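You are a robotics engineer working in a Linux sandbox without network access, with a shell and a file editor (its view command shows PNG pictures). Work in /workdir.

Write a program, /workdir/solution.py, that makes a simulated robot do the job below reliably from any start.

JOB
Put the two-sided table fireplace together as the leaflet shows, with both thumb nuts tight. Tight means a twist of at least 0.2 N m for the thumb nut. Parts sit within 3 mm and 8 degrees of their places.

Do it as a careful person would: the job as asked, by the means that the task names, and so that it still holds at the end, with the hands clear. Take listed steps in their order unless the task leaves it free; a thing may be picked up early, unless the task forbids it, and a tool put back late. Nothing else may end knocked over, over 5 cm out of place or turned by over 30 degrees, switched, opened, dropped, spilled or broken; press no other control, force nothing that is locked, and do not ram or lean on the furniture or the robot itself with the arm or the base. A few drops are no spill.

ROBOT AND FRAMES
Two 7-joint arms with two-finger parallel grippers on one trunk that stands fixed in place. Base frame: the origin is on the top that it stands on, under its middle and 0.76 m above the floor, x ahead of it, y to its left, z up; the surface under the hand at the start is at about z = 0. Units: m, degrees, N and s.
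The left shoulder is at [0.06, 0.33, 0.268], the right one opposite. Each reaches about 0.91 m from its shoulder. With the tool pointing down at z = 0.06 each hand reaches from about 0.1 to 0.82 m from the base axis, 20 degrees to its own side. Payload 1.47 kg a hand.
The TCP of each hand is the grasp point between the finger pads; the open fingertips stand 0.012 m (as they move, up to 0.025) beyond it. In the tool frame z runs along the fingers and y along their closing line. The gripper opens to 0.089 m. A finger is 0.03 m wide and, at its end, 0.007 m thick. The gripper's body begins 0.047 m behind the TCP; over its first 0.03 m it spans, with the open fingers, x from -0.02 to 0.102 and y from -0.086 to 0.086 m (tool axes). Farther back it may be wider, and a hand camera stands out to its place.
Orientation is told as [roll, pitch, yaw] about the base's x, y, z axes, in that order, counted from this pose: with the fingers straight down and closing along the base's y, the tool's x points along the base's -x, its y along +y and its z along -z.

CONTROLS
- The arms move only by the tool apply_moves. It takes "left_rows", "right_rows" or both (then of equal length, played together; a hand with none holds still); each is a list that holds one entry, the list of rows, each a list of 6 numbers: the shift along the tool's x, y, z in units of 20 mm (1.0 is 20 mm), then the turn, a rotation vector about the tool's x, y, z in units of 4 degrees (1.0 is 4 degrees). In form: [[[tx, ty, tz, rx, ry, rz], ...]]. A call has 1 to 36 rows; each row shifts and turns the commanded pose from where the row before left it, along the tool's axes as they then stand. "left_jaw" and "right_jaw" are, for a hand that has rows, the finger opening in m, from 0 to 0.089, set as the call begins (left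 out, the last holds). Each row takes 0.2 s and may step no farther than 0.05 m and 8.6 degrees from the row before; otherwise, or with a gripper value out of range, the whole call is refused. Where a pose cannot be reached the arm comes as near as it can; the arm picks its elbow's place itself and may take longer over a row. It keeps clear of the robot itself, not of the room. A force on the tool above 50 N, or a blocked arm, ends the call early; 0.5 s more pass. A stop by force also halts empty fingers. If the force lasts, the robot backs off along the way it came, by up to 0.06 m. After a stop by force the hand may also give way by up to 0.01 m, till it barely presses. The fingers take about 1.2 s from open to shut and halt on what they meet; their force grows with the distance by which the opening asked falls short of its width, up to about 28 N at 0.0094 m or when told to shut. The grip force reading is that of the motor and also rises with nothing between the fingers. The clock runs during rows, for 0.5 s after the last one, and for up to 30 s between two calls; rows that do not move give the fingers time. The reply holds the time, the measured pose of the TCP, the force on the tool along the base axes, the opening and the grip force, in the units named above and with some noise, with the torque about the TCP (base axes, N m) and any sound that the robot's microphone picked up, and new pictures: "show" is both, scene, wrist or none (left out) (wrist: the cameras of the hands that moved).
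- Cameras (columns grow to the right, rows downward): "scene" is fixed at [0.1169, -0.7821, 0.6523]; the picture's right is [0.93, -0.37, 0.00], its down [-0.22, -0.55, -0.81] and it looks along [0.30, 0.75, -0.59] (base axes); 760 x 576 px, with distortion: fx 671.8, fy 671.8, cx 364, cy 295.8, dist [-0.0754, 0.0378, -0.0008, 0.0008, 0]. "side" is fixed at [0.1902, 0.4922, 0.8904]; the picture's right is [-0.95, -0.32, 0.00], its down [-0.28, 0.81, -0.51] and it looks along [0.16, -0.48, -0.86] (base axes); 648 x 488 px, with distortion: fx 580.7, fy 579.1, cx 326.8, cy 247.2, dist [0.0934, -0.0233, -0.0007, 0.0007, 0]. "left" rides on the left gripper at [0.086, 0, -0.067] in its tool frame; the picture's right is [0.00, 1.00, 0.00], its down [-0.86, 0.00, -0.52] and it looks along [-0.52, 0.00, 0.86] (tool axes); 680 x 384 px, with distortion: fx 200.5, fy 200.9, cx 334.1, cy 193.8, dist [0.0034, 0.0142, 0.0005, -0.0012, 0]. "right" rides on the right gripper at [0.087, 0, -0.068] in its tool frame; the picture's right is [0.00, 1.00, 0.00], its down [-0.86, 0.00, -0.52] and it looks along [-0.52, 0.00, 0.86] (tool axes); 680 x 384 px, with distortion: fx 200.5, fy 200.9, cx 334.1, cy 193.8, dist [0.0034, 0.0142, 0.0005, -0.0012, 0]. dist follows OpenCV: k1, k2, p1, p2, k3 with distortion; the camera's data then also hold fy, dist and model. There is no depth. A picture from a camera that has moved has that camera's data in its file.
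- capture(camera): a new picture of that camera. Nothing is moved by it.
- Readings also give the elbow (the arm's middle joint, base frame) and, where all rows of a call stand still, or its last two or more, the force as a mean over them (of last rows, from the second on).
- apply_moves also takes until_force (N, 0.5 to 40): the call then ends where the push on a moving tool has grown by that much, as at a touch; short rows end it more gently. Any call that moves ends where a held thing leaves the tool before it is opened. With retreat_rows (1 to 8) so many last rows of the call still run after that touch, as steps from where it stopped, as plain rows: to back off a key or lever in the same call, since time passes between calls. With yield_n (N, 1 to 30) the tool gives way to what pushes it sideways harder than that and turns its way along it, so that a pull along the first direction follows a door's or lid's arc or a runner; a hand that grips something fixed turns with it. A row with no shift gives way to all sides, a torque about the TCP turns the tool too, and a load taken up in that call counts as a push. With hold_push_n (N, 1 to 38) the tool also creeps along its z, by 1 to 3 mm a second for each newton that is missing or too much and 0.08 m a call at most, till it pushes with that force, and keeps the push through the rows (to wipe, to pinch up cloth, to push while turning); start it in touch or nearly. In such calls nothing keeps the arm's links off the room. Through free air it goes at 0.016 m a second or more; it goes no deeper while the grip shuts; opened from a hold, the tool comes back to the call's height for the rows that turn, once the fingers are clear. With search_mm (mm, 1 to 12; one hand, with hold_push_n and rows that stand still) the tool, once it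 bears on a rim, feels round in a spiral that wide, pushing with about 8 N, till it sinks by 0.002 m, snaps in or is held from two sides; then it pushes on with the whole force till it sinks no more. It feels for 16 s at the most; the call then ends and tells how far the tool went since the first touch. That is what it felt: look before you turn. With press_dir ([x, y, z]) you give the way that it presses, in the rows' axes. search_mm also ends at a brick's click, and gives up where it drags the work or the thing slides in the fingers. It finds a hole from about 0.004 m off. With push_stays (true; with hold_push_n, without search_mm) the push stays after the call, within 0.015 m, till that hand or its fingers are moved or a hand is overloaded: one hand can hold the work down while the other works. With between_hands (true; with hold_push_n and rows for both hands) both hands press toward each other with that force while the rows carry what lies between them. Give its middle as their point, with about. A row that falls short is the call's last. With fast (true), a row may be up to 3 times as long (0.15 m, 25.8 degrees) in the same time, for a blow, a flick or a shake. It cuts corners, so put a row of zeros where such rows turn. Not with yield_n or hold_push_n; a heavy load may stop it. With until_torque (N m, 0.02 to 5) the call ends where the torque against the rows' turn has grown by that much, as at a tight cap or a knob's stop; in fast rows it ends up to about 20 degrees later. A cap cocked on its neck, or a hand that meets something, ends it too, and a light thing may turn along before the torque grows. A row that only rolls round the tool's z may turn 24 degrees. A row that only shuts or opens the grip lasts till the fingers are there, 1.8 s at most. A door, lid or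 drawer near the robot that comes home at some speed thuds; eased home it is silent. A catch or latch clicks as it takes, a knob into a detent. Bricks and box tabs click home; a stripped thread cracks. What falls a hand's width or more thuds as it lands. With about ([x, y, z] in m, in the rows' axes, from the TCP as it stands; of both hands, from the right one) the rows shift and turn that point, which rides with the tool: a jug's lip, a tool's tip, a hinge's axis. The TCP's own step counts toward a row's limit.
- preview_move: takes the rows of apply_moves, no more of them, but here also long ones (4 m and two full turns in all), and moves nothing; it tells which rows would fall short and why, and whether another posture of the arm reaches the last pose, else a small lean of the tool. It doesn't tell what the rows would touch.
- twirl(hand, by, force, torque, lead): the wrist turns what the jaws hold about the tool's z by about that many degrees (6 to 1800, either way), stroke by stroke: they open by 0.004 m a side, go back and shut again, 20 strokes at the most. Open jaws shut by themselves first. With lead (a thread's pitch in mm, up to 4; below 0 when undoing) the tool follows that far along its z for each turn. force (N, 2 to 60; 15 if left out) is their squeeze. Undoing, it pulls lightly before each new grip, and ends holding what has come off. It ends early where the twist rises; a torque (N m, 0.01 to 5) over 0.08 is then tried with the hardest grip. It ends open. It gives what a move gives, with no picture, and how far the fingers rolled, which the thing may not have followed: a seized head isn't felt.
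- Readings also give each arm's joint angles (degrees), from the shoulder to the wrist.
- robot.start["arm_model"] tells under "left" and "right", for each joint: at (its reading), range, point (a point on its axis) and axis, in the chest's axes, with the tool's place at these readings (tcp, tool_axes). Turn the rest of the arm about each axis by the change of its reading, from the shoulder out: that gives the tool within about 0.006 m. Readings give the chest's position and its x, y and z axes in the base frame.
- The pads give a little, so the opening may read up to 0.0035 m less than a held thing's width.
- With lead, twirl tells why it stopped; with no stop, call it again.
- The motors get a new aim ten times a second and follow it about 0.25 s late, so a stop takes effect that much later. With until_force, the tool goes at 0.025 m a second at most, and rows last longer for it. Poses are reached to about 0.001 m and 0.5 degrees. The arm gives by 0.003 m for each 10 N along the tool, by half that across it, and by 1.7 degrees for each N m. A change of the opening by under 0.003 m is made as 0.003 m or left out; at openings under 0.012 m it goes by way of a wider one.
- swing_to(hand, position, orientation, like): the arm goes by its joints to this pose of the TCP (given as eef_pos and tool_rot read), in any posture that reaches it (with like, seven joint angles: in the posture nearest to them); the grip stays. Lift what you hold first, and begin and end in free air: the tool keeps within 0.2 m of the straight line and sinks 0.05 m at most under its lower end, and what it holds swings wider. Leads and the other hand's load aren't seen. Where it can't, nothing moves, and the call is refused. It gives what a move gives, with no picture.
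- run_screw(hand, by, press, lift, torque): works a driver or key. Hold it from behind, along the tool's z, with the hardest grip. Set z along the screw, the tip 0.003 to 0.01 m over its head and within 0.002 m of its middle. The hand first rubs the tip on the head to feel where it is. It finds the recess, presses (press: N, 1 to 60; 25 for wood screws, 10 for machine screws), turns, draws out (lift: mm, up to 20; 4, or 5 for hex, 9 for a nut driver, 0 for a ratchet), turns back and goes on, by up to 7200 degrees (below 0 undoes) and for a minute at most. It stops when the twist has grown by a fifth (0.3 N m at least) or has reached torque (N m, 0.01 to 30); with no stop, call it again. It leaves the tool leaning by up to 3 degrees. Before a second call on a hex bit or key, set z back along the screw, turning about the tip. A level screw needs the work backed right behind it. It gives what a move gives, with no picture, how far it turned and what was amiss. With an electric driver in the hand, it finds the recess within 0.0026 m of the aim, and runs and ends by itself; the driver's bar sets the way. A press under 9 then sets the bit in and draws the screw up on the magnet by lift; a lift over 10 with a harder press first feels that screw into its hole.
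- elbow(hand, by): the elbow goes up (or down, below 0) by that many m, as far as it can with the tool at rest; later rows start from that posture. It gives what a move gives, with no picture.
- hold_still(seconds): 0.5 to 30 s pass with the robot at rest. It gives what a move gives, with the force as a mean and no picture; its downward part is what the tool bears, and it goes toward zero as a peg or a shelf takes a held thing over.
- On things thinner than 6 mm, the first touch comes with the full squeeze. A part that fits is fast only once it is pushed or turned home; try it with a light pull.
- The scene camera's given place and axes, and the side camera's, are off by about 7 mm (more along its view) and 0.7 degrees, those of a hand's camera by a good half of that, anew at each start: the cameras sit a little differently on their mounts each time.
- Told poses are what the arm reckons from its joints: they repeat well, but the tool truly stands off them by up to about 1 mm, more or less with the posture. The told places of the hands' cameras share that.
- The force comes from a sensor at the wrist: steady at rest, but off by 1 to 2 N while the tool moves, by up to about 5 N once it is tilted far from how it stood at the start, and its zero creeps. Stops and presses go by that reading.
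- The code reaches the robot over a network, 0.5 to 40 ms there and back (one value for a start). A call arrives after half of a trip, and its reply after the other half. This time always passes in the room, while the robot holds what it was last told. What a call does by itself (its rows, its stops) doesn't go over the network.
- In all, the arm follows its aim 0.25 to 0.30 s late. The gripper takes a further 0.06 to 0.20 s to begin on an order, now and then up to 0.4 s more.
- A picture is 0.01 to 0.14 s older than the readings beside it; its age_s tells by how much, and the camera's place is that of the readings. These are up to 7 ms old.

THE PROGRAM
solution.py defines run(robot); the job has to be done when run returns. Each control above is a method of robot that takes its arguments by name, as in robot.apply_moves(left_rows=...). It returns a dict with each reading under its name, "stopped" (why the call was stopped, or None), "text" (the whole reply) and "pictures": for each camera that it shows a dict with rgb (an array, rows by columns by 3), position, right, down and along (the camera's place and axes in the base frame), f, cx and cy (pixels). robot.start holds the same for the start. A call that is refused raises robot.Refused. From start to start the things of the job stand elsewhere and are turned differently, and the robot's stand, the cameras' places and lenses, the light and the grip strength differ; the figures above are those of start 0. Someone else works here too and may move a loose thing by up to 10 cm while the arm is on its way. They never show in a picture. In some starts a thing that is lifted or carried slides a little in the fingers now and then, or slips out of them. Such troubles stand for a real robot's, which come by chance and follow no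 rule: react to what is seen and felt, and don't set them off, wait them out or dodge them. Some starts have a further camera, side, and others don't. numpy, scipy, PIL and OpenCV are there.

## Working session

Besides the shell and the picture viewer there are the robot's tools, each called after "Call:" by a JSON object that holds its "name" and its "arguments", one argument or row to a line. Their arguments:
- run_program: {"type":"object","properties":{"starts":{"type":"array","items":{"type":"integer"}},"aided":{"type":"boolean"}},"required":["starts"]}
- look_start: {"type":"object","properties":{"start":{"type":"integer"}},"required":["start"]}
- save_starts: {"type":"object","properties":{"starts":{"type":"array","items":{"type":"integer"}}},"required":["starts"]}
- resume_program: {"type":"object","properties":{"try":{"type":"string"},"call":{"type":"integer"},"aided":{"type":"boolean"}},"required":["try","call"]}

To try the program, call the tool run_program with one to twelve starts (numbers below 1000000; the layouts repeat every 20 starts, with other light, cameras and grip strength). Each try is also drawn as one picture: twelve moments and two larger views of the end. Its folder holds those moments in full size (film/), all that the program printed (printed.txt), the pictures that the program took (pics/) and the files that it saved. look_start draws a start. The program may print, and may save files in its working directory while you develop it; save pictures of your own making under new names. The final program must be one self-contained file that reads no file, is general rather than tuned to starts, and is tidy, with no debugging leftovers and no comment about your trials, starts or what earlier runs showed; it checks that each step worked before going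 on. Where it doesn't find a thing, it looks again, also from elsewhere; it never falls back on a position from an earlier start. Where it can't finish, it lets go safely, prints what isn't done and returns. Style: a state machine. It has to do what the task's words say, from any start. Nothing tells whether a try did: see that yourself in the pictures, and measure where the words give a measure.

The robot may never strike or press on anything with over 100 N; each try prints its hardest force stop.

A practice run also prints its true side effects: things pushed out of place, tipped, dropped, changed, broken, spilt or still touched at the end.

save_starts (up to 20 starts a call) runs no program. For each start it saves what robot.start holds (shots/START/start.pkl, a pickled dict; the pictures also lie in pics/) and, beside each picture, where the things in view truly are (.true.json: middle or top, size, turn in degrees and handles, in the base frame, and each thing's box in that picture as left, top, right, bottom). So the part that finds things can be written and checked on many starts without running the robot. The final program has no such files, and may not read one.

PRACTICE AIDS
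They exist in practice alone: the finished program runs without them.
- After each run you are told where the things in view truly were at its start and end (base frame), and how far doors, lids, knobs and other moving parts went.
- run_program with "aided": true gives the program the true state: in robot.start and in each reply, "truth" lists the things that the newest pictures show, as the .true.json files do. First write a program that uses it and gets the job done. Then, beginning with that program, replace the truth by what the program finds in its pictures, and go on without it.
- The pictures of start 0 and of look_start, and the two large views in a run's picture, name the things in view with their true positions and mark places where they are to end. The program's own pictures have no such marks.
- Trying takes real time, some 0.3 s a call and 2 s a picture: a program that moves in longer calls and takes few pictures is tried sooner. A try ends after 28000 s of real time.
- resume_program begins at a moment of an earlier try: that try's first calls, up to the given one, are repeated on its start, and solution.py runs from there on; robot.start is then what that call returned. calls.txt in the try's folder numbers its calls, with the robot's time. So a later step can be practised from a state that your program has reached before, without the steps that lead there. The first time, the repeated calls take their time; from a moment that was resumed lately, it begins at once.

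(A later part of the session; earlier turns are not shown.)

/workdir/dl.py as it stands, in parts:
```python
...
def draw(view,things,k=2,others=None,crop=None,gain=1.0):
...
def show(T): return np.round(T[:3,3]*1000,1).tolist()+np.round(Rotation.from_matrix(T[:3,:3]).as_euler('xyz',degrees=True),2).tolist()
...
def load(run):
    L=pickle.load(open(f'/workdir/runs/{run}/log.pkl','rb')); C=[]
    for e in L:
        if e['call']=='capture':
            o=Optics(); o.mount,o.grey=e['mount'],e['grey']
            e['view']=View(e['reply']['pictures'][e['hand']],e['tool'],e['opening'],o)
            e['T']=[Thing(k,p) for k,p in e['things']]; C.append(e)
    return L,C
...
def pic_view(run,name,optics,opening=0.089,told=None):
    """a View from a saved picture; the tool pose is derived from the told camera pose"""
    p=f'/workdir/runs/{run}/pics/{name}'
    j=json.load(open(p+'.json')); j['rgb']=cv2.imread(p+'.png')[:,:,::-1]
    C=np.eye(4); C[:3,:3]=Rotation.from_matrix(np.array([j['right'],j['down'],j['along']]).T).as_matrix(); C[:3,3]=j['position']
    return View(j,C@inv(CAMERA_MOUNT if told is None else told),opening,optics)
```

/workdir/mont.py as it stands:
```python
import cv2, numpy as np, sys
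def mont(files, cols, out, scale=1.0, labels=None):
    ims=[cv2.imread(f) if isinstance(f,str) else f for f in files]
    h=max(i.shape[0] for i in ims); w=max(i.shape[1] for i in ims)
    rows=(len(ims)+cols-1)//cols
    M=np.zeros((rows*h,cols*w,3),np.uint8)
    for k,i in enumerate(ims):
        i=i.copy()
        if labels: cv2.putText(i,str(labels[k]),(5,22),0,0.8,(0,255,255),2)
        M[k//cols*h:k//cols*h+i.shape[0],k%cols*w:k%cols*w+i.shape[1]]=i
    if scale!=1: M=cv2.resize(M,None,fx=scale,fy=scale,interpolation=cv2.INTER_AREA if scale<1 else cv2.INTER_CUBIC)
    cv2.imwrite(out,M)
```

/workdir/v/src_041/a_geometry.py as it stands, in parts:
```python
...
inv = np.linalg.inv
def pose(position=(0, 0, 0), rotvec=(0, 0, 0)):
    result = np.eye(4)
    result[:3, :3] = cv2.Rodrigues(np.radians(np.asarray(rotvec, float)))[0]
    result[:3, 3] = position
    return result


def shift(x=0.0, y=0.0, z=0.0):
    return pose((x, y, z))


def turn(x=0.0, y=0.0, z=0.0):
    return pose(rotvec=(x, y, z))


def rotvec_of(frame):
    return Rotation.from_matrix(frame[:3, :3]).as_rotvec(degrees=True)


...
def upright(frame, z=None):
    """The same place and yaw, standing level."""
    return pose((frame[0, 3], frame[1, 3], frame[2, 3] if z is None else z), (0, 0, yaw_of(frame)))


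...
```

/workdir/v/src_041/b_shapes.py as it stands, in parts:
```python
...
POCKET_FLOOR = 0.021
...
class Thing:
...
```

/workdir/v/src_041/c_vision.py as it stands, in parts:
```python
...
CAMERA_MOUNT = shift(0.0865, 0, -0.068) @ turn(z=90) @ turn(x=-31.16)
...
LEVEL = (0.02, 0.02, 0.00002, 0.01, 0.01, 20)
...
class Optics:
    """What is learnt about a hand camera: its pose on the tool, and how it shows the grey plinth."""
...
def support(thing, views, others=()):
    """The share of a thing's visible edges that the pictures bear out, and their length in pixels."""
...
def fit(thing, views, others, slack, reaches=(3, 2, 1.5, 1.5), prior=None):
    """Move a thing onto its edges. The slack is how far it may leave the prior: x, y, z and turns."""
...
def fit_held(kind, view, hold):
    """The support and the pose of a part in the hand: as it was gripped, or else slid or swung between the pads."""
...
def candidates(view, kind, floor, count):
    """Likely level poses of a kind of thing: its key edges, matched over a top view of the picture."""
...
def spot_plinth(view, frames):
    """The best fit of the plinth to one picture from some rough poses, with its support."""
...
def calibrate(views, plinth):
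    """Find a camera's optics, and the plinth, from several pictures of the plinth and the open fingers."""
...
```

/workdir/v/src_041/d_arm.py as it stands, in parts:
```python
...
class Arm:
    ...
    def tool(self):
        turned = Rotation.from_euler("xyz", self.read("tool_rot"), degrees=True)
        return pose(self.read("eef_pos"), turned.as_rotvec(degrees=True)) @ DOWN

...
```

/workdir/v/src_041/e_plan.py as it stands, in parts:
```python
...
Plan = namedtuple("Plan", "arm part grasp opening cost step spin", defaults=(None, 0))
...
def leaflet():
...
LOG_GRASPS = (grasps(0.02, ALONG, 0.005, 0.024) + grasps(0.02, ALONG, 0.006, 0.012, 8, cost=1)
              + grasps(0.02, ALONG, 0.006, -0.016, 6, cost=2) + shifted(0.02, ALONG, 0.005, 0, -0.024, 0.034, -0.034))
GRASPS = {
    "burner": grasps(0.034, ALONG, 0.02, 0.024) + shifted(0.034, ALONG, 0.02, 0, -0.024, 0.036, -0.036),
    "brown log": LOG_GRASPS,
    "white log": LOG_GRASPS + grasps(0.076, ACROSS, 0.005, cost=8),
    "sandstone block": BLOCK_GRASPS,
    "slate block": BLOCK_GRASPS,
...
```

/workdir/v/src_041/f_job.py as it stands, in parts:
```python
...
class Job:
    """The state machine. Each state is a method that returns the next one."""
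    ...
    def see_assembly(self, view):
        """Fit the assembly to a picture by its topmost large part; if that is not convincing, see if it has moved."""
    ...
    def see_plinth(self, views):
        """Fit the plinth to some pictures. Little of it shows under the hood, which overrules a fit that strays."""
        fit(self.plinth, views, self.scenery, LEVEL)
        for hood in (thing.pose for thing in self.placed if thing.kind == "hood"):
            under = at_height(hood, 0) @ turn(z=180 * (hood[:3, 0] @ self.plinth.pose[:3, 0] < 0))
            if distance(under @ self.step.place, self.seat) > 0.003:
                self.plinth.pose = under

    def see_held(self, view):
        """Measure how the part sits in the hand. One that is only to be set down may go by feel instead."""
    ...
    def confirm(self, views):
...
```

Call:
{"name": "run_program", "arguments": {
  "starts": [39,41,42,43,44]
}}

```text
start 39: the program ran to its end; ended at 1614 s after 621 calls; force stops 0; side effects: none; picture: runs/041_start39/film.png
truly, at the start (base frame, m): burner middle [0.408, 0.233, 0.035], turned -88.0 degrees; brown log middle [0.466, 0.233, 0.014], turned -92.0 degrees; white log middle [0.245, -0.22, 0.014], turned 0.0 degrees; sandstone block middle [0.21, 0.281, 0.023], turned -2.0 degrees; sandstone block middle [0.35, 0.185, 0.023], turned -1.0 degrees; slate block middle [0.21, 0.185, 0.023], turned 0.0 degrees; slate block middle [0.28, 0.281, 0.023], turned 1.0 degrees; sandstone block middle [0.35, 0.281, 0.023], turned 2.0 degrees; sandstone block middle [0.28, 0.185, 0.023], turned 3.0 degrees; glass pane middle [0.415, -0.216, 0.066], turned 0.0 degrees; glass pane middle [0.415, -0.258, 0.066], turned 0.0 degrees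; fireplace hood middle [0.34, -0.355, 0.029], turned 0.0 degrees; thumb nut middle [0.212, -0.269, 0.013], turned 90.0 degrees; thumb nut middle [0.282, -0.269, 0.013], turned 90.0 degrees; fireplace plinth middle [0.37, -0.035, 0.078], turned -90.0 degrees; leaflet middle [0.605, -0.035, 0.133], turned -90.0 degrees
truly, at the end (base frame, m): burner middle [0.37, -0.035, 0.05], turned -90.0 degrees; brown log middle [0.37, -0.035, 0.059], turned 90.0 degrees; white log middle [0.37, -0.035, 0.077], turned -90.0 degrees; sandstone block middle [0.37, 0.065, 0.126], turned 90.0 degrees; sandstone block middle [0.37, 0.065, 0.054], turned 90.0 degrees; slate block middle [0.37, 0.065, 0.09], turned 90.0 degrees; slate block middle [0.37, -0.135, 0.09], turned 89.0 degrees; sandstone block middle [0.369, -0.135, 0.054], turned 90.0 degrees; sandstone block middle [0.37, -0.135, 0.126], turned 90.0 degrees; glass pane middle [0.33, -0.035, 0.081], turned -90.0 degrees; glass pane middle [0.41, -0.035, 0.081], turned -90.0 degrees; fireplace hood middle [0.37, -0.036, 0.168], turned -90.0 degrees; thumb nut middle [0.37, 0.065, 0.156], turned -44.0 degrees; thumb nut middle [0.37, -0.135, 0.156], turned -163.0 degrees; kettle lid middle [0.484, 0.446, 0.215], turned to -0.0 degrees (shut 0.0, open 82.0); water jug middle [0.24, 0.52, 0.105], turned 110.0 degrees
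truly, parts that move: kettle lid turns from 0 (shut) to 82 (open) degrees: -0 at the start, -0 to -0 on the way, -0 at the end
carry: the left hand did not get where it was sent (stopped in row 2 (left hand): the held thing left the tool; the commanded pose is now the measured one)
The fireplace is put together and both nuts are tight.

start 41: the program ran to its end; ended at 1547 s after 642 calls; force stops 0; side effects: none; picture: runs/041_start41/film.png
truly, at the start (base frame, m): burner middle [0.391, 0.175, 0.035], turned -89.0 degrees; brown log middle [0.449, 0.174, 0.014], turned -93.0 degrees; white log middle [0.169, -0.232, 0.009], turned 39.0 degrees; sandstone block middle [0.194, 0.225, 0.023], turned -3.0 degrees; sandstone block middle [0.333, 0.127, 0.023], turned -2.0 degrees; slate block middle [0.194, 0.152, 0.023], turned 4.0 degrees; slate block middle [0.264, 0.205, 0.023], turned -151.0 degrees; sandstone block middle [0.334, 0.223, 0.023], turned 1.0 degrees; sandstone block middle [0.263, 0.128, 0.023], turned 2.0 degrees; glass pane middle [0.415, -0.265, 0.066], turned 0.0 degrees; glass pane middle [0.415, -0.307, 0.066], turned 0.0 degrees; fireplace hood middle [0.34, -0.405, 0.029], turned 0.0 degrees; thumb nut middle [0.258, -0.296, 0.013], turned 1.0 degrees; thumb nut middle [0.3, -0.307, 0.013], turned 175.0 degrees; kettle lid middle [0.484, 0.396, 0.215], turned to -0.0 degrees (shut 0.0, open 82.0); kettle middle [0.457, 0.404, 0.114], turned 165.0 degrees
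truly, at the end (base frame, m): burner middle [0.37, -0.085, 0.05], turned 90.0 degrees; brown log middle [0.37, -0.086, 0.059], turned -90.0 degrees; white log middle [0.37, -0.084, 0.077], turned 90.0 degrees; sandstone block middle [0.37, 0.015, 0.054], turned 90.0 degrees; slate block middle [0.369, -0.185, 0.09], turned -90.0 degrees; sandstone block middle [0.37, -0.184, 0.126], turned 90.0 degrees; sandstone block middle [0.37, -0.185, 0.054], turned 91.0 degrees; glass pane middle [0.33, -0.085, 0.081], turned 90.0 degrees; glass pane middle [0.41, -0.085, 0.081], turned 90.0 degrees; fireplace hood middle [0.371, -0.085, 0.168], turned -90.0 degrees; thumb nut middle [0.37, 0.015, 0.156], turned -158.0 degrees; thumb nut middle [0.37, -0.185, 0.156], turned -112.0 degrees; kettle lid middle [0.484, 0.396, 0.215], turned to -0.0 degrees (shut 0.0, open 82.0); kettle middle [0.457, 0.404, 0.114], turned 165.0 degrees; water jug middle [0.24, 0.47, 0.105], turned 110.0 degrees; poetry book middle [0.3, -0.66, 0.033], turned 85.0 degrees
truly, parts that move: kettle lid turns from 0 (shut) to 82 (open) degrees: -0 at the start, -0 to -0 on the way, -0 at the end
approach: the white log is not where it was seen
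start_thread: the thumb nut does not take the thread
start_thread: the thumb nut does not take the thread
start_thread: the thumb nut does not take the thread
The fireplace is put together and both nuts are tight.

start 42: the program ran to its end; ended at 1807 s after 716 calls; force stops 0; side effects: none; picture: runs/041_start42/film.png
truly, at the start (base frame, m): burner middle [0.403, 0.227, 0.035], turned -89.0 degrees; brown log middle [0.461, 0.225, 0.014], turned -93.0 degrees; white log middle [0.245, -0.22, 0.014], turned 0.0 degrees; sandstone block middle [0.206, 0.279, 0.023], turned -3.0 degrees; sandstone block middle [0.343, 0.205, 0.023], turned 86.0 degrees; slate block middle [0.204, 0.183, 0.023], turned -1.0 degrees; slate block middle [0.276, 0.277, 0.023], turned 0.0 degrees; sandstone block middle [0.346, 0.276, 0.023], turned 1.0 degrees; sandstone block middle [0.274, 0.181, 0.023], turned 2.0 degrees; glass pane middle [0.415, -0.215, 0.066], turned 0.0 degrees; glass pane middle [0.415, -0.257, 0.066], turned 0.0 degrees; fireplace hood middle [0.34, -0.355, 0.029], turned 0.0 degrees; thumb nut middle [0.203, -0.279, 0.013], turned 112.0 degrees; thumb nut middle [0.278, -0.257, 0.013], turned -97.0 degrees; fireplace plinth middle [0.37, -0.035, 0.078], turned -90.0 degrees; kettle lid middle [0.484, 0.446, 0.215], turned to -0.0 degrees (shut 0.0, open 82.0)
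truly, at the end (base frame, m): burner middle [0.37, -0.034, 0.05], turned -90.0 degrees; brown log middle [0.371, -0.034, 0.059], turned -90.0 degrees; white log middle [0.37, -0.034, 0.077], turned -90.0 degrees; sandstone block middle [0.371, 0.065, 0.126], turned 90.0 degrees; sandstone block middle [0.37, 0.065, 0.054], turned -90.0 degrees; slate block middle [0.37, 0.065, 0.09], turned 90.0 degrees; slate block middle [0.37, -0.135, 0.09], turned 90.0 degrees; sandstone block middle [0.369, -0.135, 0.054], turned 90.0 degrees; sandstone block middle [0.371, -0.135, 0.126], turned 90.0 degrees; glass pane middle [0.41, -0.035, 0.081], turned -90.0 degrees; glass pane middle [0.33, -0.034, 0.081], turned -90.0 degrees; fireplace hood middle [0.37, -0.035, 0.168], turned -90.0 degrees; thumb nut middle [0.37, 0.065, 0.156], turned 6.0 degrees; thumb nut middle [0.37, -0.135, 0.156], turned -122.0 degrees; kettle lid middle [0.484, 0.446, 0.215], turned to -0.0 degrees (shut 0.0, open 82.0); water jug middle [0.24, 0.52, 0.105], turned 110.0 degrees
truly, parts that move: kettle lid turns from 0 (shut) to 82 (open) degrees: -0 at the start, -0 to -0 on the way, -0 at the end
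carry: the right hand did not get where it was sent (stopped in row 4 (right hand): the held thing left the tool; the commanded pose is now the measured one)
approach: the left arm refused a move: it found no way there; nothing moved
align: the sandstone block sits badly in the hand
stand: the left hand did not get where it was sent (stopped in row 26 (left hand): the held thing left the tool; the commanded pose is now the measured one)
carry: the right hand did not get where it was sent (stopped in row 4 (right hand): the held thing left the tool; the commanded pose is now the measured one)
The fireplace is put together and both nuts are tight.

start 43: the program ran to its end; ended at 1287 s after 611 calls; force stops 0; side effects: none; picture: runs/041_start43/film.png
truly, at the start (base frame, m): burner middle [0.458, 0.183, 0.035], turned -88.0 degrees; brown log middle [0.516, 0.183, 0.014], turned -92.0 degrees; white log middle [0.295, -0.27, 0.014], turned 0.0 degrees; sandstone block middle [0.26, 0.231, 0.023], turned -2.0 degrees; sandstone block middle [0.4, 0.135, 0.023], turned -1.0 degrees; slate block middle [0.26, 0.135, 0.023], turned 0.0 degrees; slate block middle [0.33, 0.231, 0.023], turned 1.0 degrees; sandstone block middle [0.4, 0.231, 0.023], turned 2.0 degrees; sandstone block middle [0.329, 0.115, 0.023], turned -41.0 degrees; glass pane middle [0.465, -0.265, 0.066], turned 0.0 degrees; glass pane middle [0.465, -0.307, 0.066], turned 0.0 degrees; fireplace hood middle [0.39, -0.405, 0.029], turned 0.0 degrees; thumb nut middle [0.291, -0.329, 0.013], turned -80.0 degrees; thumb nut middle [0.357, -0.315, 0.013], turned 84.0 degrees; kettle lid middle [0.534, 0.396, 0.215], turned to -0.0 degrees (shut 0.0, open 82.0); fireplace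 parts tray middle [0.39, 0.183, 0.006], turned -90.0 degrees
truly, at the end (base frame, m): burner middle [0.421, -0.085, 0.05], turned -90.0 degrees; brown log middle [0.516, 0.181, 0.014], turned -91.0 degrees; white log middle [0.295, -0.27, 0.014], turned 0.0 degrees; sandstone block middle [0.26, 0.231, 0.023], turned -2.0 degrees; sandstone block middle [0.4, 0.135, 0.023], turned -1.0 degrees; slate block middle [0.26, 0.135, 0.023], turned 0.0 degrees; slate block middle [0.33, 0.231, 0.023], turned 1.0 degrees; sandstone block middle [0.4, 0.231, 0.023], turned 2.0 degrees; sandstone block middle [0.329, 0.115, 0.023], turned -41.0 degrees; glass pane middle [0.465, -0.265, 0.066], turned 0.0 degrees; glass pane middle [0.465, -0.307, 0.066], turned 0.0 degrees; fireplace hood middle [0.39, -0.405, 0.029], turned 0.0 degrees; thumb nut middle [0.291, -0.329, 0.013], turned -80.0 degrees; thumb nut middle [0.357, -0.315, 0.013], turned 84.0 degrees; water jug middle [0.29, 0.47, 0.105], turned 110.0 degrees; kettle middle [0.507, 0.404, 0.114], turned 165.0 degrees
truly, parts that move: kettle lid turns from 0 (shut) to 82 (open) degrees: -0 at the start, -0 to -0 on the way, -0 at the end
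enter: the brown log does not go in
enter: the brown log does not go in
enter: the brown log does not go in
enter: the brown log does not go in
enter: the brown log does not go in
enter: the brown log does not go in
enter: the brown log does not go in
enter: the brown log does not go in
enter: the brown log does not go in
Not done: place the brown log, place the white log, place the sandstone block, place the sandstone block, place the slate block, place the slate block, place the sandstone block, place the sandstone block, place the glass pane, place the glass pane, place the hood, place the thumb nut, place the thumb nut

start 44: the program ran to its end; ended at 1514 s after 666 calls; force stops 0; side effects: none; picture: runs/041_start44/film.png
truly, at the start (base frame, m): burner middle [0.406, 0.253, 0.035], turned 91.0 degrees; brown log middle [0.466, 0.233, 0.014], turned -92.0 degrees; white log middle [0.245, -0.22, 0.014], turned 0.0 degrees; sandstone block middle [0.21, 0.281, 0.023], turned -2.0 degrees; sandstone block middle [0.35, 0.185, 0.023], turned -1.0 degrees; slate block middle [0.21, 0.185, 0.023], turned 0.0 degrees; slate block middle [0.28, 0.281, 0.023], turned 1.0 degrees; sandstone block middle [0.35, 0.281, 0.023], turned 2.0 degrees; sandstone block middle [0.281, 0.197, 0.023], turned 0.0 degrees; glass pane middle [0.415, -0.216, 0.066], turned 0.0 degrees; glass pane middle [0.415, -0.258, 0.066], turned 0.0 degrees; fireplace hood middle [0.34, -0.355, 0.029], turned 0.0 degrees; thumb nut middle [0.212, -0.269, 0.013], turned 90.0 degrees; thumb nut middle [0.282, -0.269, 0.013], turned 90.0 degrees; kettle lid middle [0.484, 0.446, 0.215], turned to -0.0 degrees (shut 0.0, open 82.0); kettle middle [0.457, 0.453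, 0.114], turned 165.0 degrees
truly, at the end (base frame, m): burner middle [0.37, -0.035, 0.05], turned 90.0 degrees; brown log middle [0.37, -0.035, 0.059], turned -90.0 degrees; white log middle [0.371, -0.035, 0.077], turned -90.0 degrees; sandstone block middle [0.37, 0.065, 0.126], turned 90.0 degrees; sandstone block middle [0.37, -0.135, 0.054], turned 90.0 degrees; slate block middle [0.37, 0.065, 0.09], turned 90.0 degrees; slate block middle [0.37, -0.135, 0.09], turned 90.0 degrees; sandstone block middle [0.37, 0.065, 0.054], turned 90.0 degrees; sandstone block middle [0.37, -0.134, 0.126], turned 90.0 degrees; glass pane middle [0.33, -0.034, 0.081], turned -90.0 degrees; glass pane middle [0.41, -0.034, 0.081], turned -90.0 degrees; fireplace hood middle [0.37, -0.036, 0.168], turned -90.0 degrees; thumb nut middle [0.37, 0.065, 0.156], turned 98.0 degrees; thumb nut middle [0.37, -0.135, 0.156], turned -153.0 degrees; kettle lid middle [0.484, 0.446, 0.215], turned to -0.0 degrees (shut 0.0, open 82.0); water jug middle [0.24, 0.52, 0.105], turned 110.0 degrees
truly, parts that move: kettle lid turns from 0 (shut) to 82 (open) degrees: -0 at the start, -0 to -0 on the way, -0 at the end
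enter: the slate block does not go in
stand: the sandstone block does not come to stand
The fireplace is put together and both nuts are tight.
```

```bash
cd /workdir; ls runs/041_start43/pics | grep png | tr '\n' ' '; cat >> dl.py <<'E'
import os
def names_of(run,h): return [os.path.basename(f)[:-4] for f in sorted(glob.glob(f'/workdir/runs/{run}/pics/*_{h}.png'))]
def cal_of(run,h):
    p=f'/workdir/v/cal_{run}_{h}.pkl'; o=Optics()
    if not os.path.exists(p):
        vs=[pic_view(run,n,o) for n in names_of(run,h)[2:5]]
        pl=spot_plinth(vs[0],candidates(vs[0],'plinth',0,3))[1]; pl.pose=upright(pl.pose,0)@turn(z=180*(pl.pose[0,1]<0))
        assert calibrate(vs,pl); pickle.dump((o.mount,o.grey,pl.pose),open(p,'wb'))
    o.mount,o.grey,P=pickle.load(open(p,'rb')); return o,P
E
python -c "
from dl import *
run='041_start43'
f=[x for x in sorted(glob.glob(f'runs/{run}/pics/*.png')) if 70<int(os.path.basename(x)[:3])<400]
f=f[:12]
mont([cv2.imread(x)[:,110:570] for x in f],4,'v/m.png',1,[os.path.basename(x)[:5] for x in f])
"
```

```text
000_left.png 000_right.png 000_scene.png 000_side.png 002_left.png 004_right.png 009_left.png 013_left.png 016_left.png 023_right.png 026_right.png 030_right.png 034_right.png 037_right.png 042_left.png 046_left.png 050_left.png 055_left.png 064_left.png 069_left.png 084_left.png 087_left.png 092_left.png 101_left.png 105_left.png 151_left.png 155_left.png 200_left.png 204_left.png 248_left.png 258_left.png 261_left.png 266_right.png 269_right.png 273_right.png 276_right.png 281_left.png 284_left.png 288_left.png 291_left.png 296_right.png 300_right.png 304_right.png 312_right.png 316_right.png 359_right.png 363_right.png 406_right.png 410_right.png 452_right.png 462_right.png 465_right.png 469_left.png 472_left.png 476_left.png 479_left.png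 483_right.png 486_right.png 490_right.png 494_left.png 497_left.png 501_left.png 505_left.png 514_left.png 518_left.png 560_left.png 564_left.png 606_left.png 610_left.png 
```

View /workdir/v/m.png

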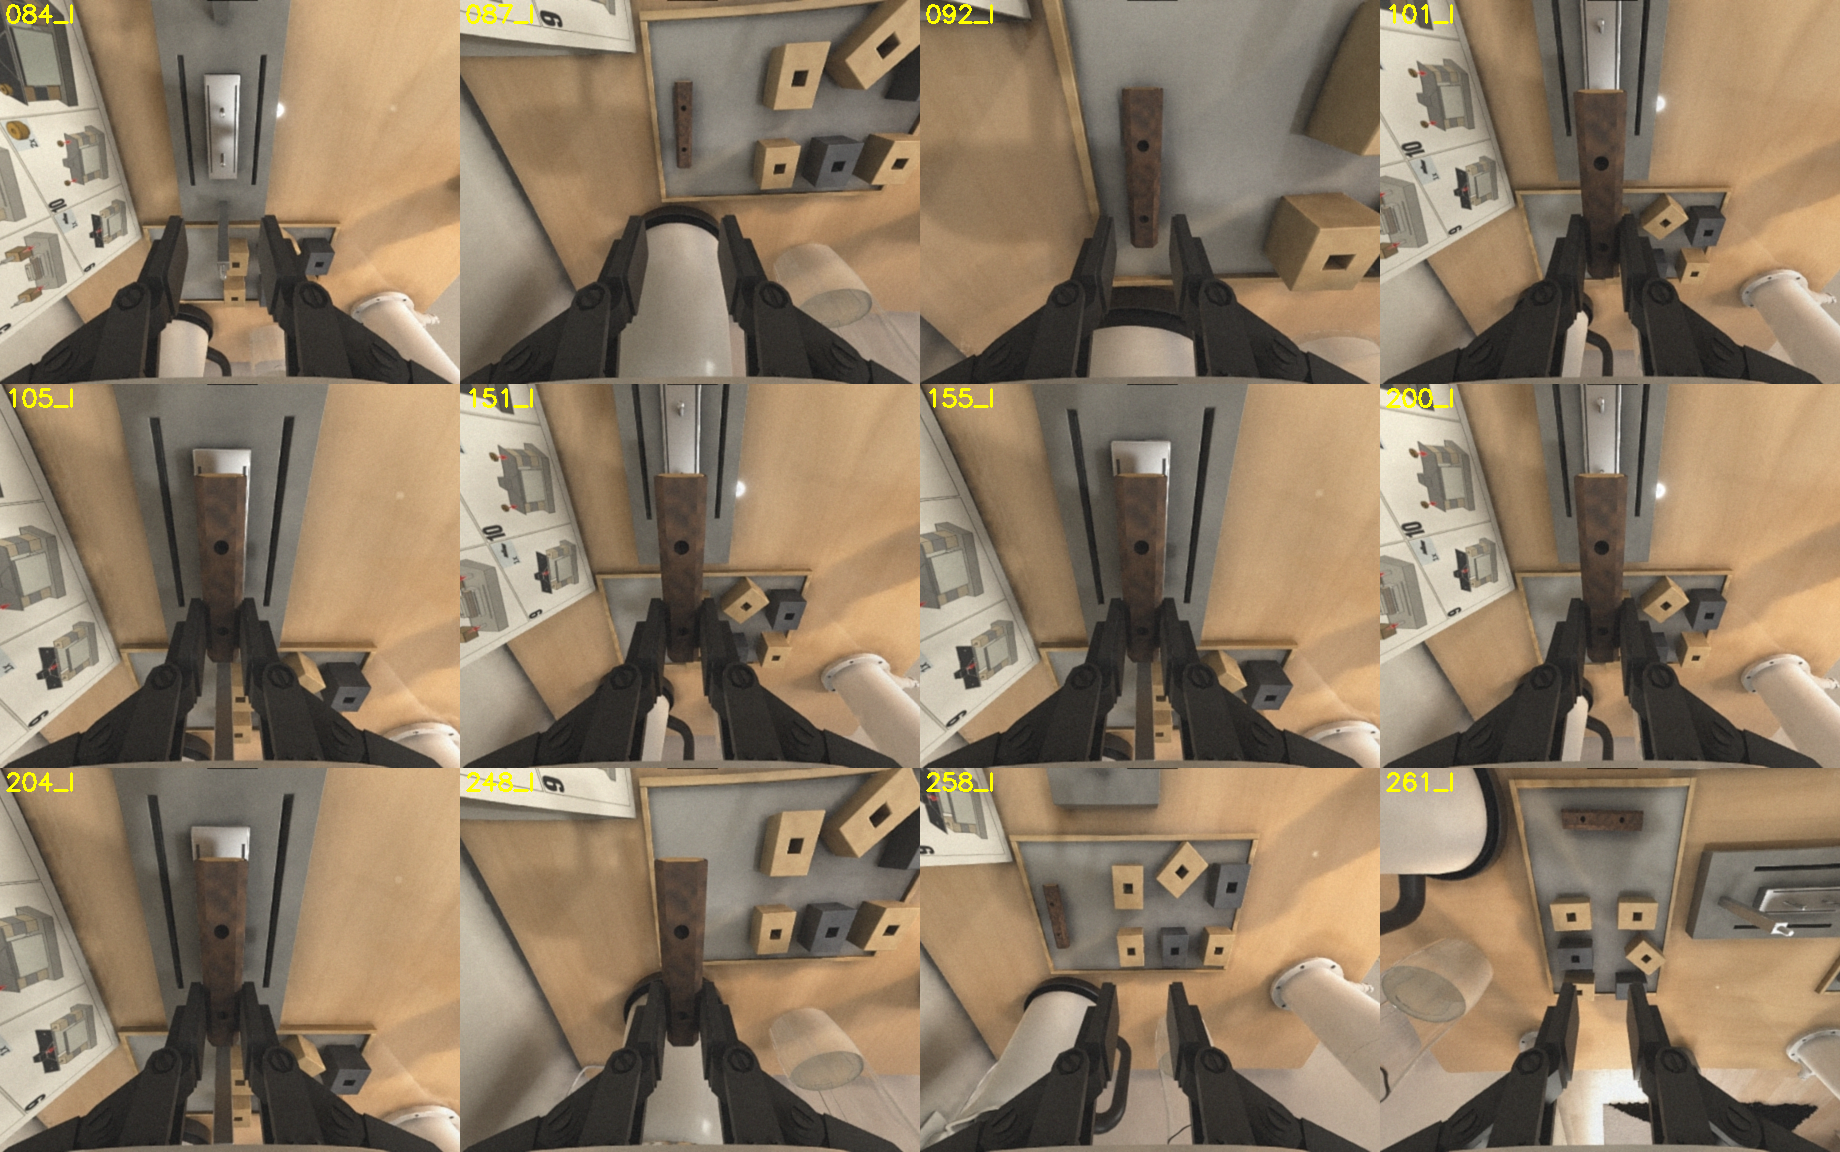

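```bash
cd /workdir && cat > t69.py <<'E'
from dl import *
run='041_start43'
o,P=cal_of(run,'left'); o2,P2=cal_of(run,'right'); print(show(P),show(P2),show(inv(CAMERA_MOUNT)@o.mount),show(inv(CAMERA_MOUNT)@o2.mount))
j=Job.__new__(Job); j.plinth=Thing('plinth',P); j.steps=leaflet(); j.placed=[Thing('burner',P@j.steps[0].place)]; j.racks=[]
ims=[]
for oo,h,app,al in ((o,'left',(87,92),((101,105),(151,155),(200,204))),(o2,'right',(300,304),((312,316),(359,363)))):
    log=Thing('brown log',pose((.516,.183,.005),(0,0,-92))); j.loose=[log]
    vs=[pic_view(run,f'{n:03d}_{h}',oo,op) for n,op in zip(app,(.042,.032))]
    g=min(LOG_GRASPS,key=lambda g:np.linalg.norm(rotvec_of(inv(log.pose@g.take)@vs[1].tool))+1000*np.linalg.norm((log.pose@g.take-vs[1].tool)[:2,3]))
    j.plan=Plan(None,log,g,.03,0,j.steps[1],0); j.confirm(vs[:1]); j.confirm(vs); print('log',show(log.pose),show(g.hold)); j.hold=g.hold
    for a,b in al:
        v=[pic_view(run,f'{n:03d}_{h}',oo,.02) for n in (a,b)]
        j.see_held(v[0]); j.see_assembly(v[0]); p1=show(j.plinth.pose); j.see_plinth(v[:1]); ims.append(draw(v[0],[j.plinth,log,j.placed[0]],3,None,None,1.4)[:1000,700:1300])
        j.see_held(v[1]); j.see_plinth(v); ims.append(draw(v[1],[j.plinth,log,j.placed[0]],3,None,None,1.4)[:1000,700:1300])
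        print(a,p1,show(j.plinth.pose),'hold',show(inv(g.hold)@j.hold),show(log.pose),support(log,v[1:])[0].round(2))
mont([ims[i] for i in (0,1,7)],3,'v/m.png',1)
E
python t69.py; sed -n '88,135p' runs/041_start43/calls.txt | cut -d' ' -f1,2,4 | tr '\n' ';'
```

```text
[419.8, -85.3, 0.0, 0.0, 0.0, -90.1] [418.5, -85.1, 0.0, 0.0, 0.0, -89.73] [1.4, 3.4, 5.9, 0.03, -0.06, 0.5] [-2.8, -2.1, 3.2, -0.01, 0.39, -0.41]
log [515.7, 182.8, 5.0, 0.0, 0.0, -92.18] [-24.0, 0.0, 29.8, 180.0, 0.0, -0.0]
101 [419.5, -85.5, 0.0, 0.0, -0.0, -90.23] [419.6, -85.4, 0.0, 0.0, -0.0, -90.17] hold [-0.3, -0.0, -1.5, -0.01, 0.92, 0.07] [420.3, -79.2, 91.3, 0.2, 0.27, -90.07] 0.74
151 [419.6, -85.5, 0.0, 0.0, -0.0, -90.2] [419.7, -85.4, 0.0, 0.0, -0.0, -90.22] hold [-0.9, 0.0, -0.9, -0.01, 0.94, 0.04] [420.1, -76.1, 91.1, 0.01, 0.28, -90.31] 0.72
200 [419.6, -85.7, 0.0, 0.0, -0.0, -90.26] [419.7, -85.4, 0.1, 0.0, -0.0, -90.21] hold [-0.7, 0.1, -0.7, 0.0, -0.3, -0.36] [419.6, -77.1, 92.6, 0.02, -1.16, -90.47] 0.67
log [514.7, 184.4, 5.0, 0.0, -0.0, -91.3] [24.0, 0.0, 29.8, 180.0, 0.0, 180.0]
312 [418.5, -84.4, 0.1, 0.0, -0.0, -89.82] [418.7, -84.5, 0.1, 0.0, -0.0, -89.81] hold [-0.6, -0.0, 2.6, 0.0, 0.28, 0.02] [418.3, -74.3, 90.6, 0.04, -0.35, -90.08] 0.81
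359 [418.4, -84.2, 0.1, 0.0, -0.0, -89.78] [418.6, -84.2, 0.1, 0.0, 0.0, -89.82] hold [-0.8, -0.0, 2.8, 0.0, 0.09, 0.11] [418.5, -75.9, 89.8, 0.15, -0.27, -90.03] 0.75
88 198.7 hold_still;89 198.7 capture;90 200.5 apply_moves;91 201.4 apply_moves;92 204.7 apply_moves;93 205.9 apply_moves;94 206.8 apply_moves;95 208.4 apply_moves;96 209.5 apply_moves;97 210.4 apply_moves;98 212.0 apply_moves;99 213.1 apply_moves;100 214.1 apply_moves;101 215.5 apply_moves;102 216.6 apply_moves;103 217.6 apply_moves;104 219.1 apply_moves;105 220.2 apply_moves;106 221.2 apply_moves;107 222.6 apply_moves;108 223.8 apply_moves;109 224.7 apply_moves;110 226.2 apply_moves;111 227.3 apply_moves;112 228.3 apply_moves;113 229.6 apply_moves;114 230.7 apply_moves;115 231.6 apply_moves;116 233.2 apply_moves;117 234.3 apply_moves;118 235.3 apply_moves;119 236.8 apply_moves;120 237.9 apply_moves;121 238.8 apply_moves;122 240.4 apply_moves;123 241.5 apply_moves;124 242.5 apply_moves;125 243.9 apply_moves;126 245.0 apply_moves;127 250.8 apply_moves;128 252.5 swing_to;129 253.5 hold_still;130 253.5 capture;131 255.5 apply_moves;132 260.6 apply_moves;133 261.7 hold_still;134 261.7 capture;135 264.6 apply_moves;
```

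View /workdir/v/m.png

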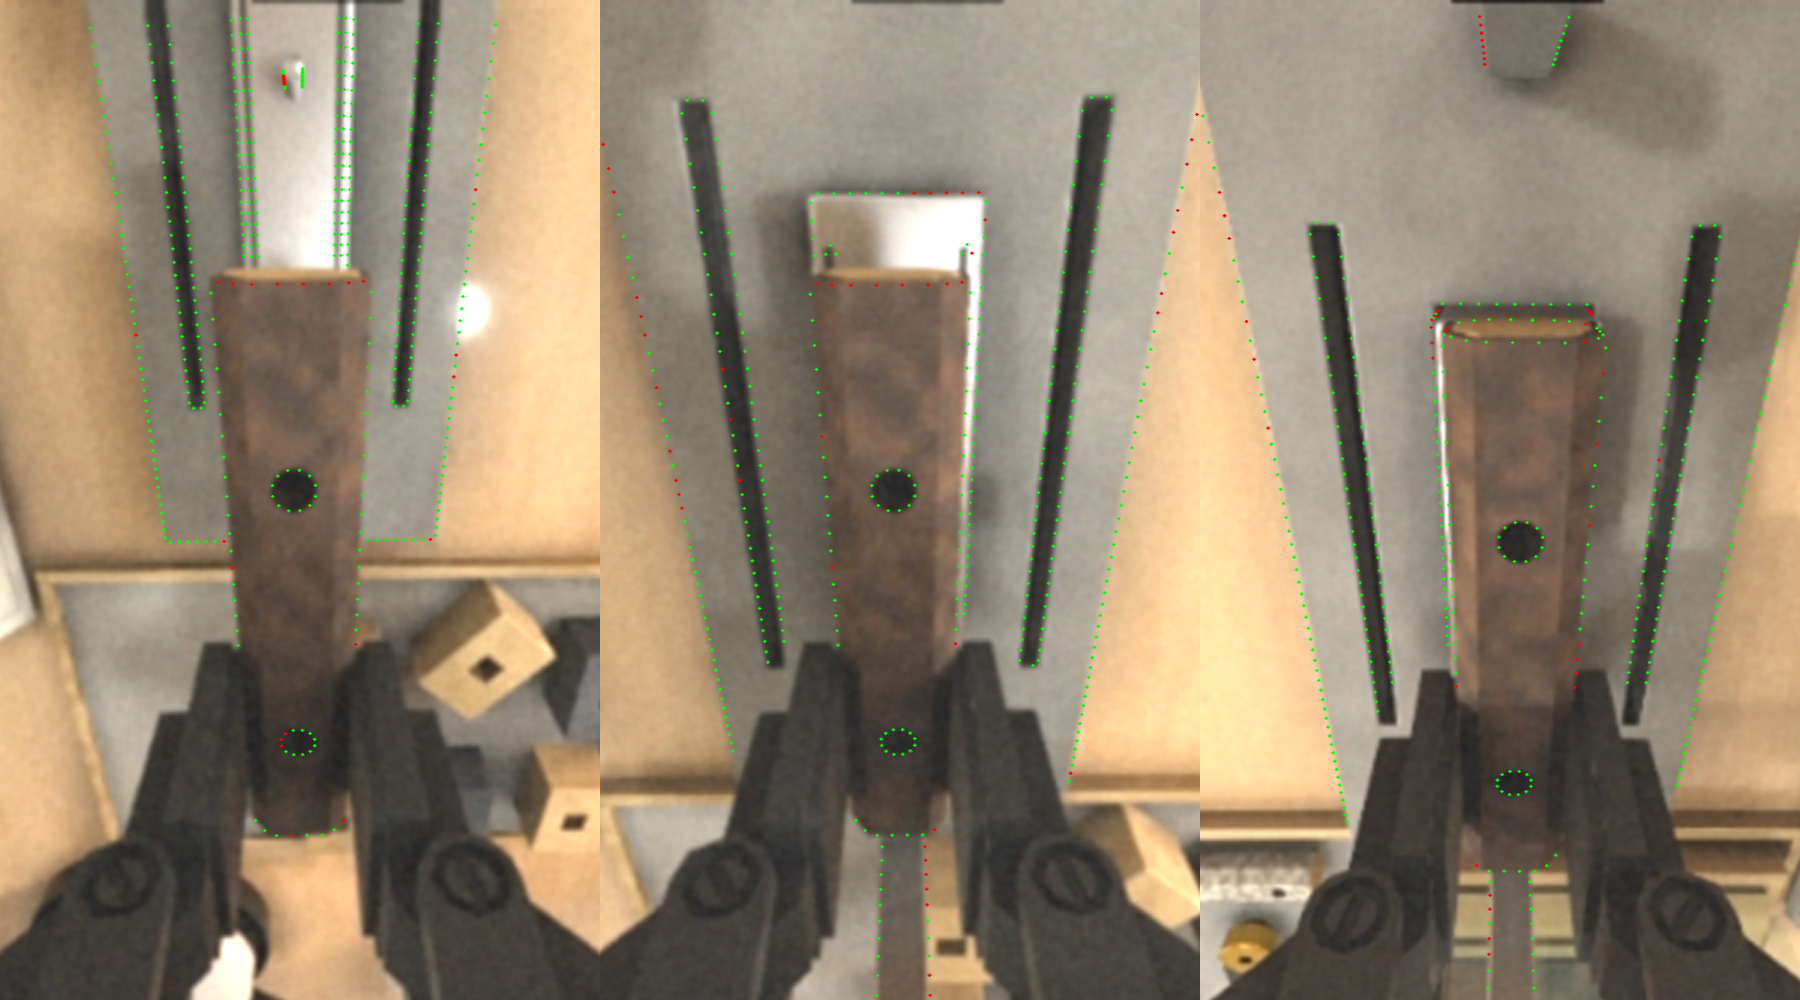

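```bash
cd /workdir && cat > t70.py <<'E'
from dl import *
run='041_start43'
o,P=cal_of(run,'left'); o2,_=cal_of(run,'right')
for n in (64,69,84,101,105,151,155,200,204,514,518,560,564): print(n,show(pic_view(run,f'{n:03d}_left',o).tool))
for n in (312,316,359,363): print(n,show(pic_view(run,f'{n:03d}_right',o).tool))
g=LOG_GRASPS[1]
for oo,nm in ((o,'101_left'),(o,'151_left'),(o2,'312_right')):
    v=pic_view(run,nm,oo,.02)
    m,f=fit_held('brown log',v,g.hold); log=Thing('brown log',f); print(nm,m,show(f))
    out=[]
    for d in (-.012,-.009,-.006,-.003,-.001,0,.001,.003,.006,.009,.012):
        pl=Thing('plinth',shift(y=d)@P); b=Thing('burner',pl.pose@shift(z=POCKET_FLOOR)); fit(pl,[v],[b,log],LEVEL); out.append((d*1000,round((pl.pose-P)[1,3]*1000,1),round(support(pl,[v],[b,log])[0],3)))
    print(np.array(out).T)
E
python t70.py
```

```text
64 [419.2, -1.5, 226.5, -179.98, -0.16, -89.66]
69 [419.8, -57.1, 94.0, -179.95, -0.12, -90.0]
84 [419.9, -61.0, 205.6, 179.93, -0.15, -89.99]
101 [419.8, 2.9, 210.8, 179.97, -0.15, -90.26]
105 [420.2, -55.1, 122.7, -179.81, -0.65, -90.14]
151 [420.1, 4.8, 211.6, 179.97, -0.58, -90.5]
155 [420.2, -51.4, 122.0, -180.0, -0.66, -90.35]
200 [419.9, 8.1, 212.0, -179.95, -0.96, -90.3]
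204 [419.7, -51.8, 122.5, -179.99, -0.86, -90.12]
514 [420.0, 4.6, 208.9, -179.99, -0.25, -89.85]
518 [420.2, -53.8, 119.5, -179.72, -0.78, -90.19]
560 [421.2, 6.8, 208.4, -179.9, -0.71, -90.5]
564 [420.4, -53.3, 118.3, 179.97, -0.66, -89.97]
312 [418.9, -158.7, 207.5, 179.95, 0.11, 89.5]
316 [418.2, -98.8, 118.0, 179.96, 0.07, 89.9]
359 [418.9, -157.8, 206.9, -179.87, -0.39, 89.99]
363 [418.4, -100.6, 117.0, 179.85, 0.19, 89.86]
101_left 0.7688408996282039 [419.6, -21.2, 179.5, -0.03, 0.56, -90.33]
[[-12.    -9.    -6.    -3.    -1.     0.     1.     3.     6.     9.    12.  ]
 [-10.3   -8.1   -8.1   -0.2   -0.2   -0.2   -0.2   -0.2    8.8    8.8   13.7 ]
 [  0.82   0.82   0.82   0.86   0.86   0.86   0.86   0.86   0.82   0.82   0.8 ]]
151_left 0.7642029392786934 [419.8, -19.5, 180.5, -0.03, 0.08, -90.67]
[[-12.    -9.    -6.    -3.    -1.     0.     1.     3.     6.     9.    12.  ]
 [-12.9   -8.4   -8.4   -0.1   -0.1   -0.1   -0.1    4.4    5.8    9.3   14.6 ]
 [  0.8    0.81   0.81   0.84   0.84   0.84   0.84   0.8    0.79   0.8    0.78]]
312_right 0.7468145689282325 [419.1, -133.8, 180.5, -0.04, -0.03, 89.7]
[[-12.    -9.    -6.    -3.    -1.     0.     1.     3.     6.     9.    12.  ]
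 [-10.7  -10.7   -5.6   -5.6    0.9    0.9    0.9    0.9    0.9   11.    11.3 ]
 [  0.76   0.76   0.78   0.78   0.81   0.81   0.81   0.81   0.81   0.77   0.77]]
```

```bash
cd /workdir; cat > t71.py <<'E'
from dl import *
run='041_start43'
o,P=cal_of(run,'left'); o2,P2=cal_of(run,'right')
g=GRASPS['burner'][1]; ims=[]
for nm in ('064_left','069_left'):
    v=pic_view(run,nm,o,.034)
    m,f=fit_held('burner',v,g.hold); b=Thing('burner',f); print(nm,m,show(f),show(inv(v.tool@inv(g.hold))@f))
    out=[]
    for dx in (0,-.0013,-.002):
     out=[]
     for d in (-.006,-.003,-.001,0,.001,.002,.003,.004,.006,.009):
        pl=Thing('plinth',shift(dx,d)@P); fit(pl,[v],[b],LEVEL);fit(pl,[v],[b],LEVEL); out.append((d*1000,round((pl.pose-P)[1,3]*1000,1),round(support(pl,[v],[b])[0],3)))
     print(np.array(out).T)
    pl=Thing('plinth',P); ims.append(draw(v,[pl,b],3,None,None,1.4)[:1000,700:1300])
mont(ims,3,'v/m.png',1)
E
python t71.py
```

```text
064_left 0.8303778460754839 [419.3, -26.0, 180.8, 0.04, 0.02, -89.77] [0.4, -0.1, -1.5, 0.01, 0.18, -0.11]
[[-6.   -3.   -1.    0.    1.    2.    3.    4.    6.    9.  ]
 [-6.   -3.    3.6   3.5   3.5   3.5   3.5   4.4   8.6   8.6 ]
 [ 0.84  0.84  0.84  0.84  0.84  0.84  0.84  0.84  0.8   0.8 ]]
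[[-6.   -3.   -1.    0.    1.    2.    3.    4.    6.    9.  ]
 [-5.9  -2.9   3.5   3.6   3.5   3.5   3.5   3.5   8.6   8.6 ]
 [ 0.85  0.84  0.84  0.84  0.84  0.84  0.84  0.84  0.8   0.8 ]]
[[-6.   -3.   -1.    0.    1.    2.    3.    4.    6.    9.  ]
 [-5.8  -2.8   3.5   3.6   3.6   3.5   3.6   3.5   8.6   8.6 ]
 [ 0.84  0.84  0.84  0.84  0.84  0.84  0.84  0.84  0.8   0.8 ]]
069_left 0.8376162703606586 [419.7, -81.6, 48.3, 0.05, 0.03, -90.17] [0.3, -0.1, -1.5, 0.01, 0.15, -0.17]
[[-6.   -3.   -1.    0.    1.    2.    3.    4.    6.    9.  ]
 [-6.1  -2.6   0.1   0.1   0.1   0.1   3.    3.    8.2   8.2 ]
 [ 0.61  0.64  0.73  0.73  0.73  0.73  0.69  0.68  0.7   0.7 ]]
[[-6.   -3.   -1.    0.    1.    2.    3.    4.    6.    9.  ]
 [-5.   -2.8   0.1   0.1   0.1   0.1   0.1   0.2   8.2   8.2 ]
 [ 0.65  0.66  0.74  0.74  0.74  0.73  0.74  0.73  0.71  0.71]]
[[-6.   -3.   -1.    0.    1.    2.    3.    4.    6.    9.  ]
 [-5.3  -3.1   0.1   0.1   0.1   0.4   0.1   0.1   8.2   8.5 ]
 [ 0.56  0.37  0.14  0.15  0.29  0.54  0.14  0.32  0.69  0.58]]
```

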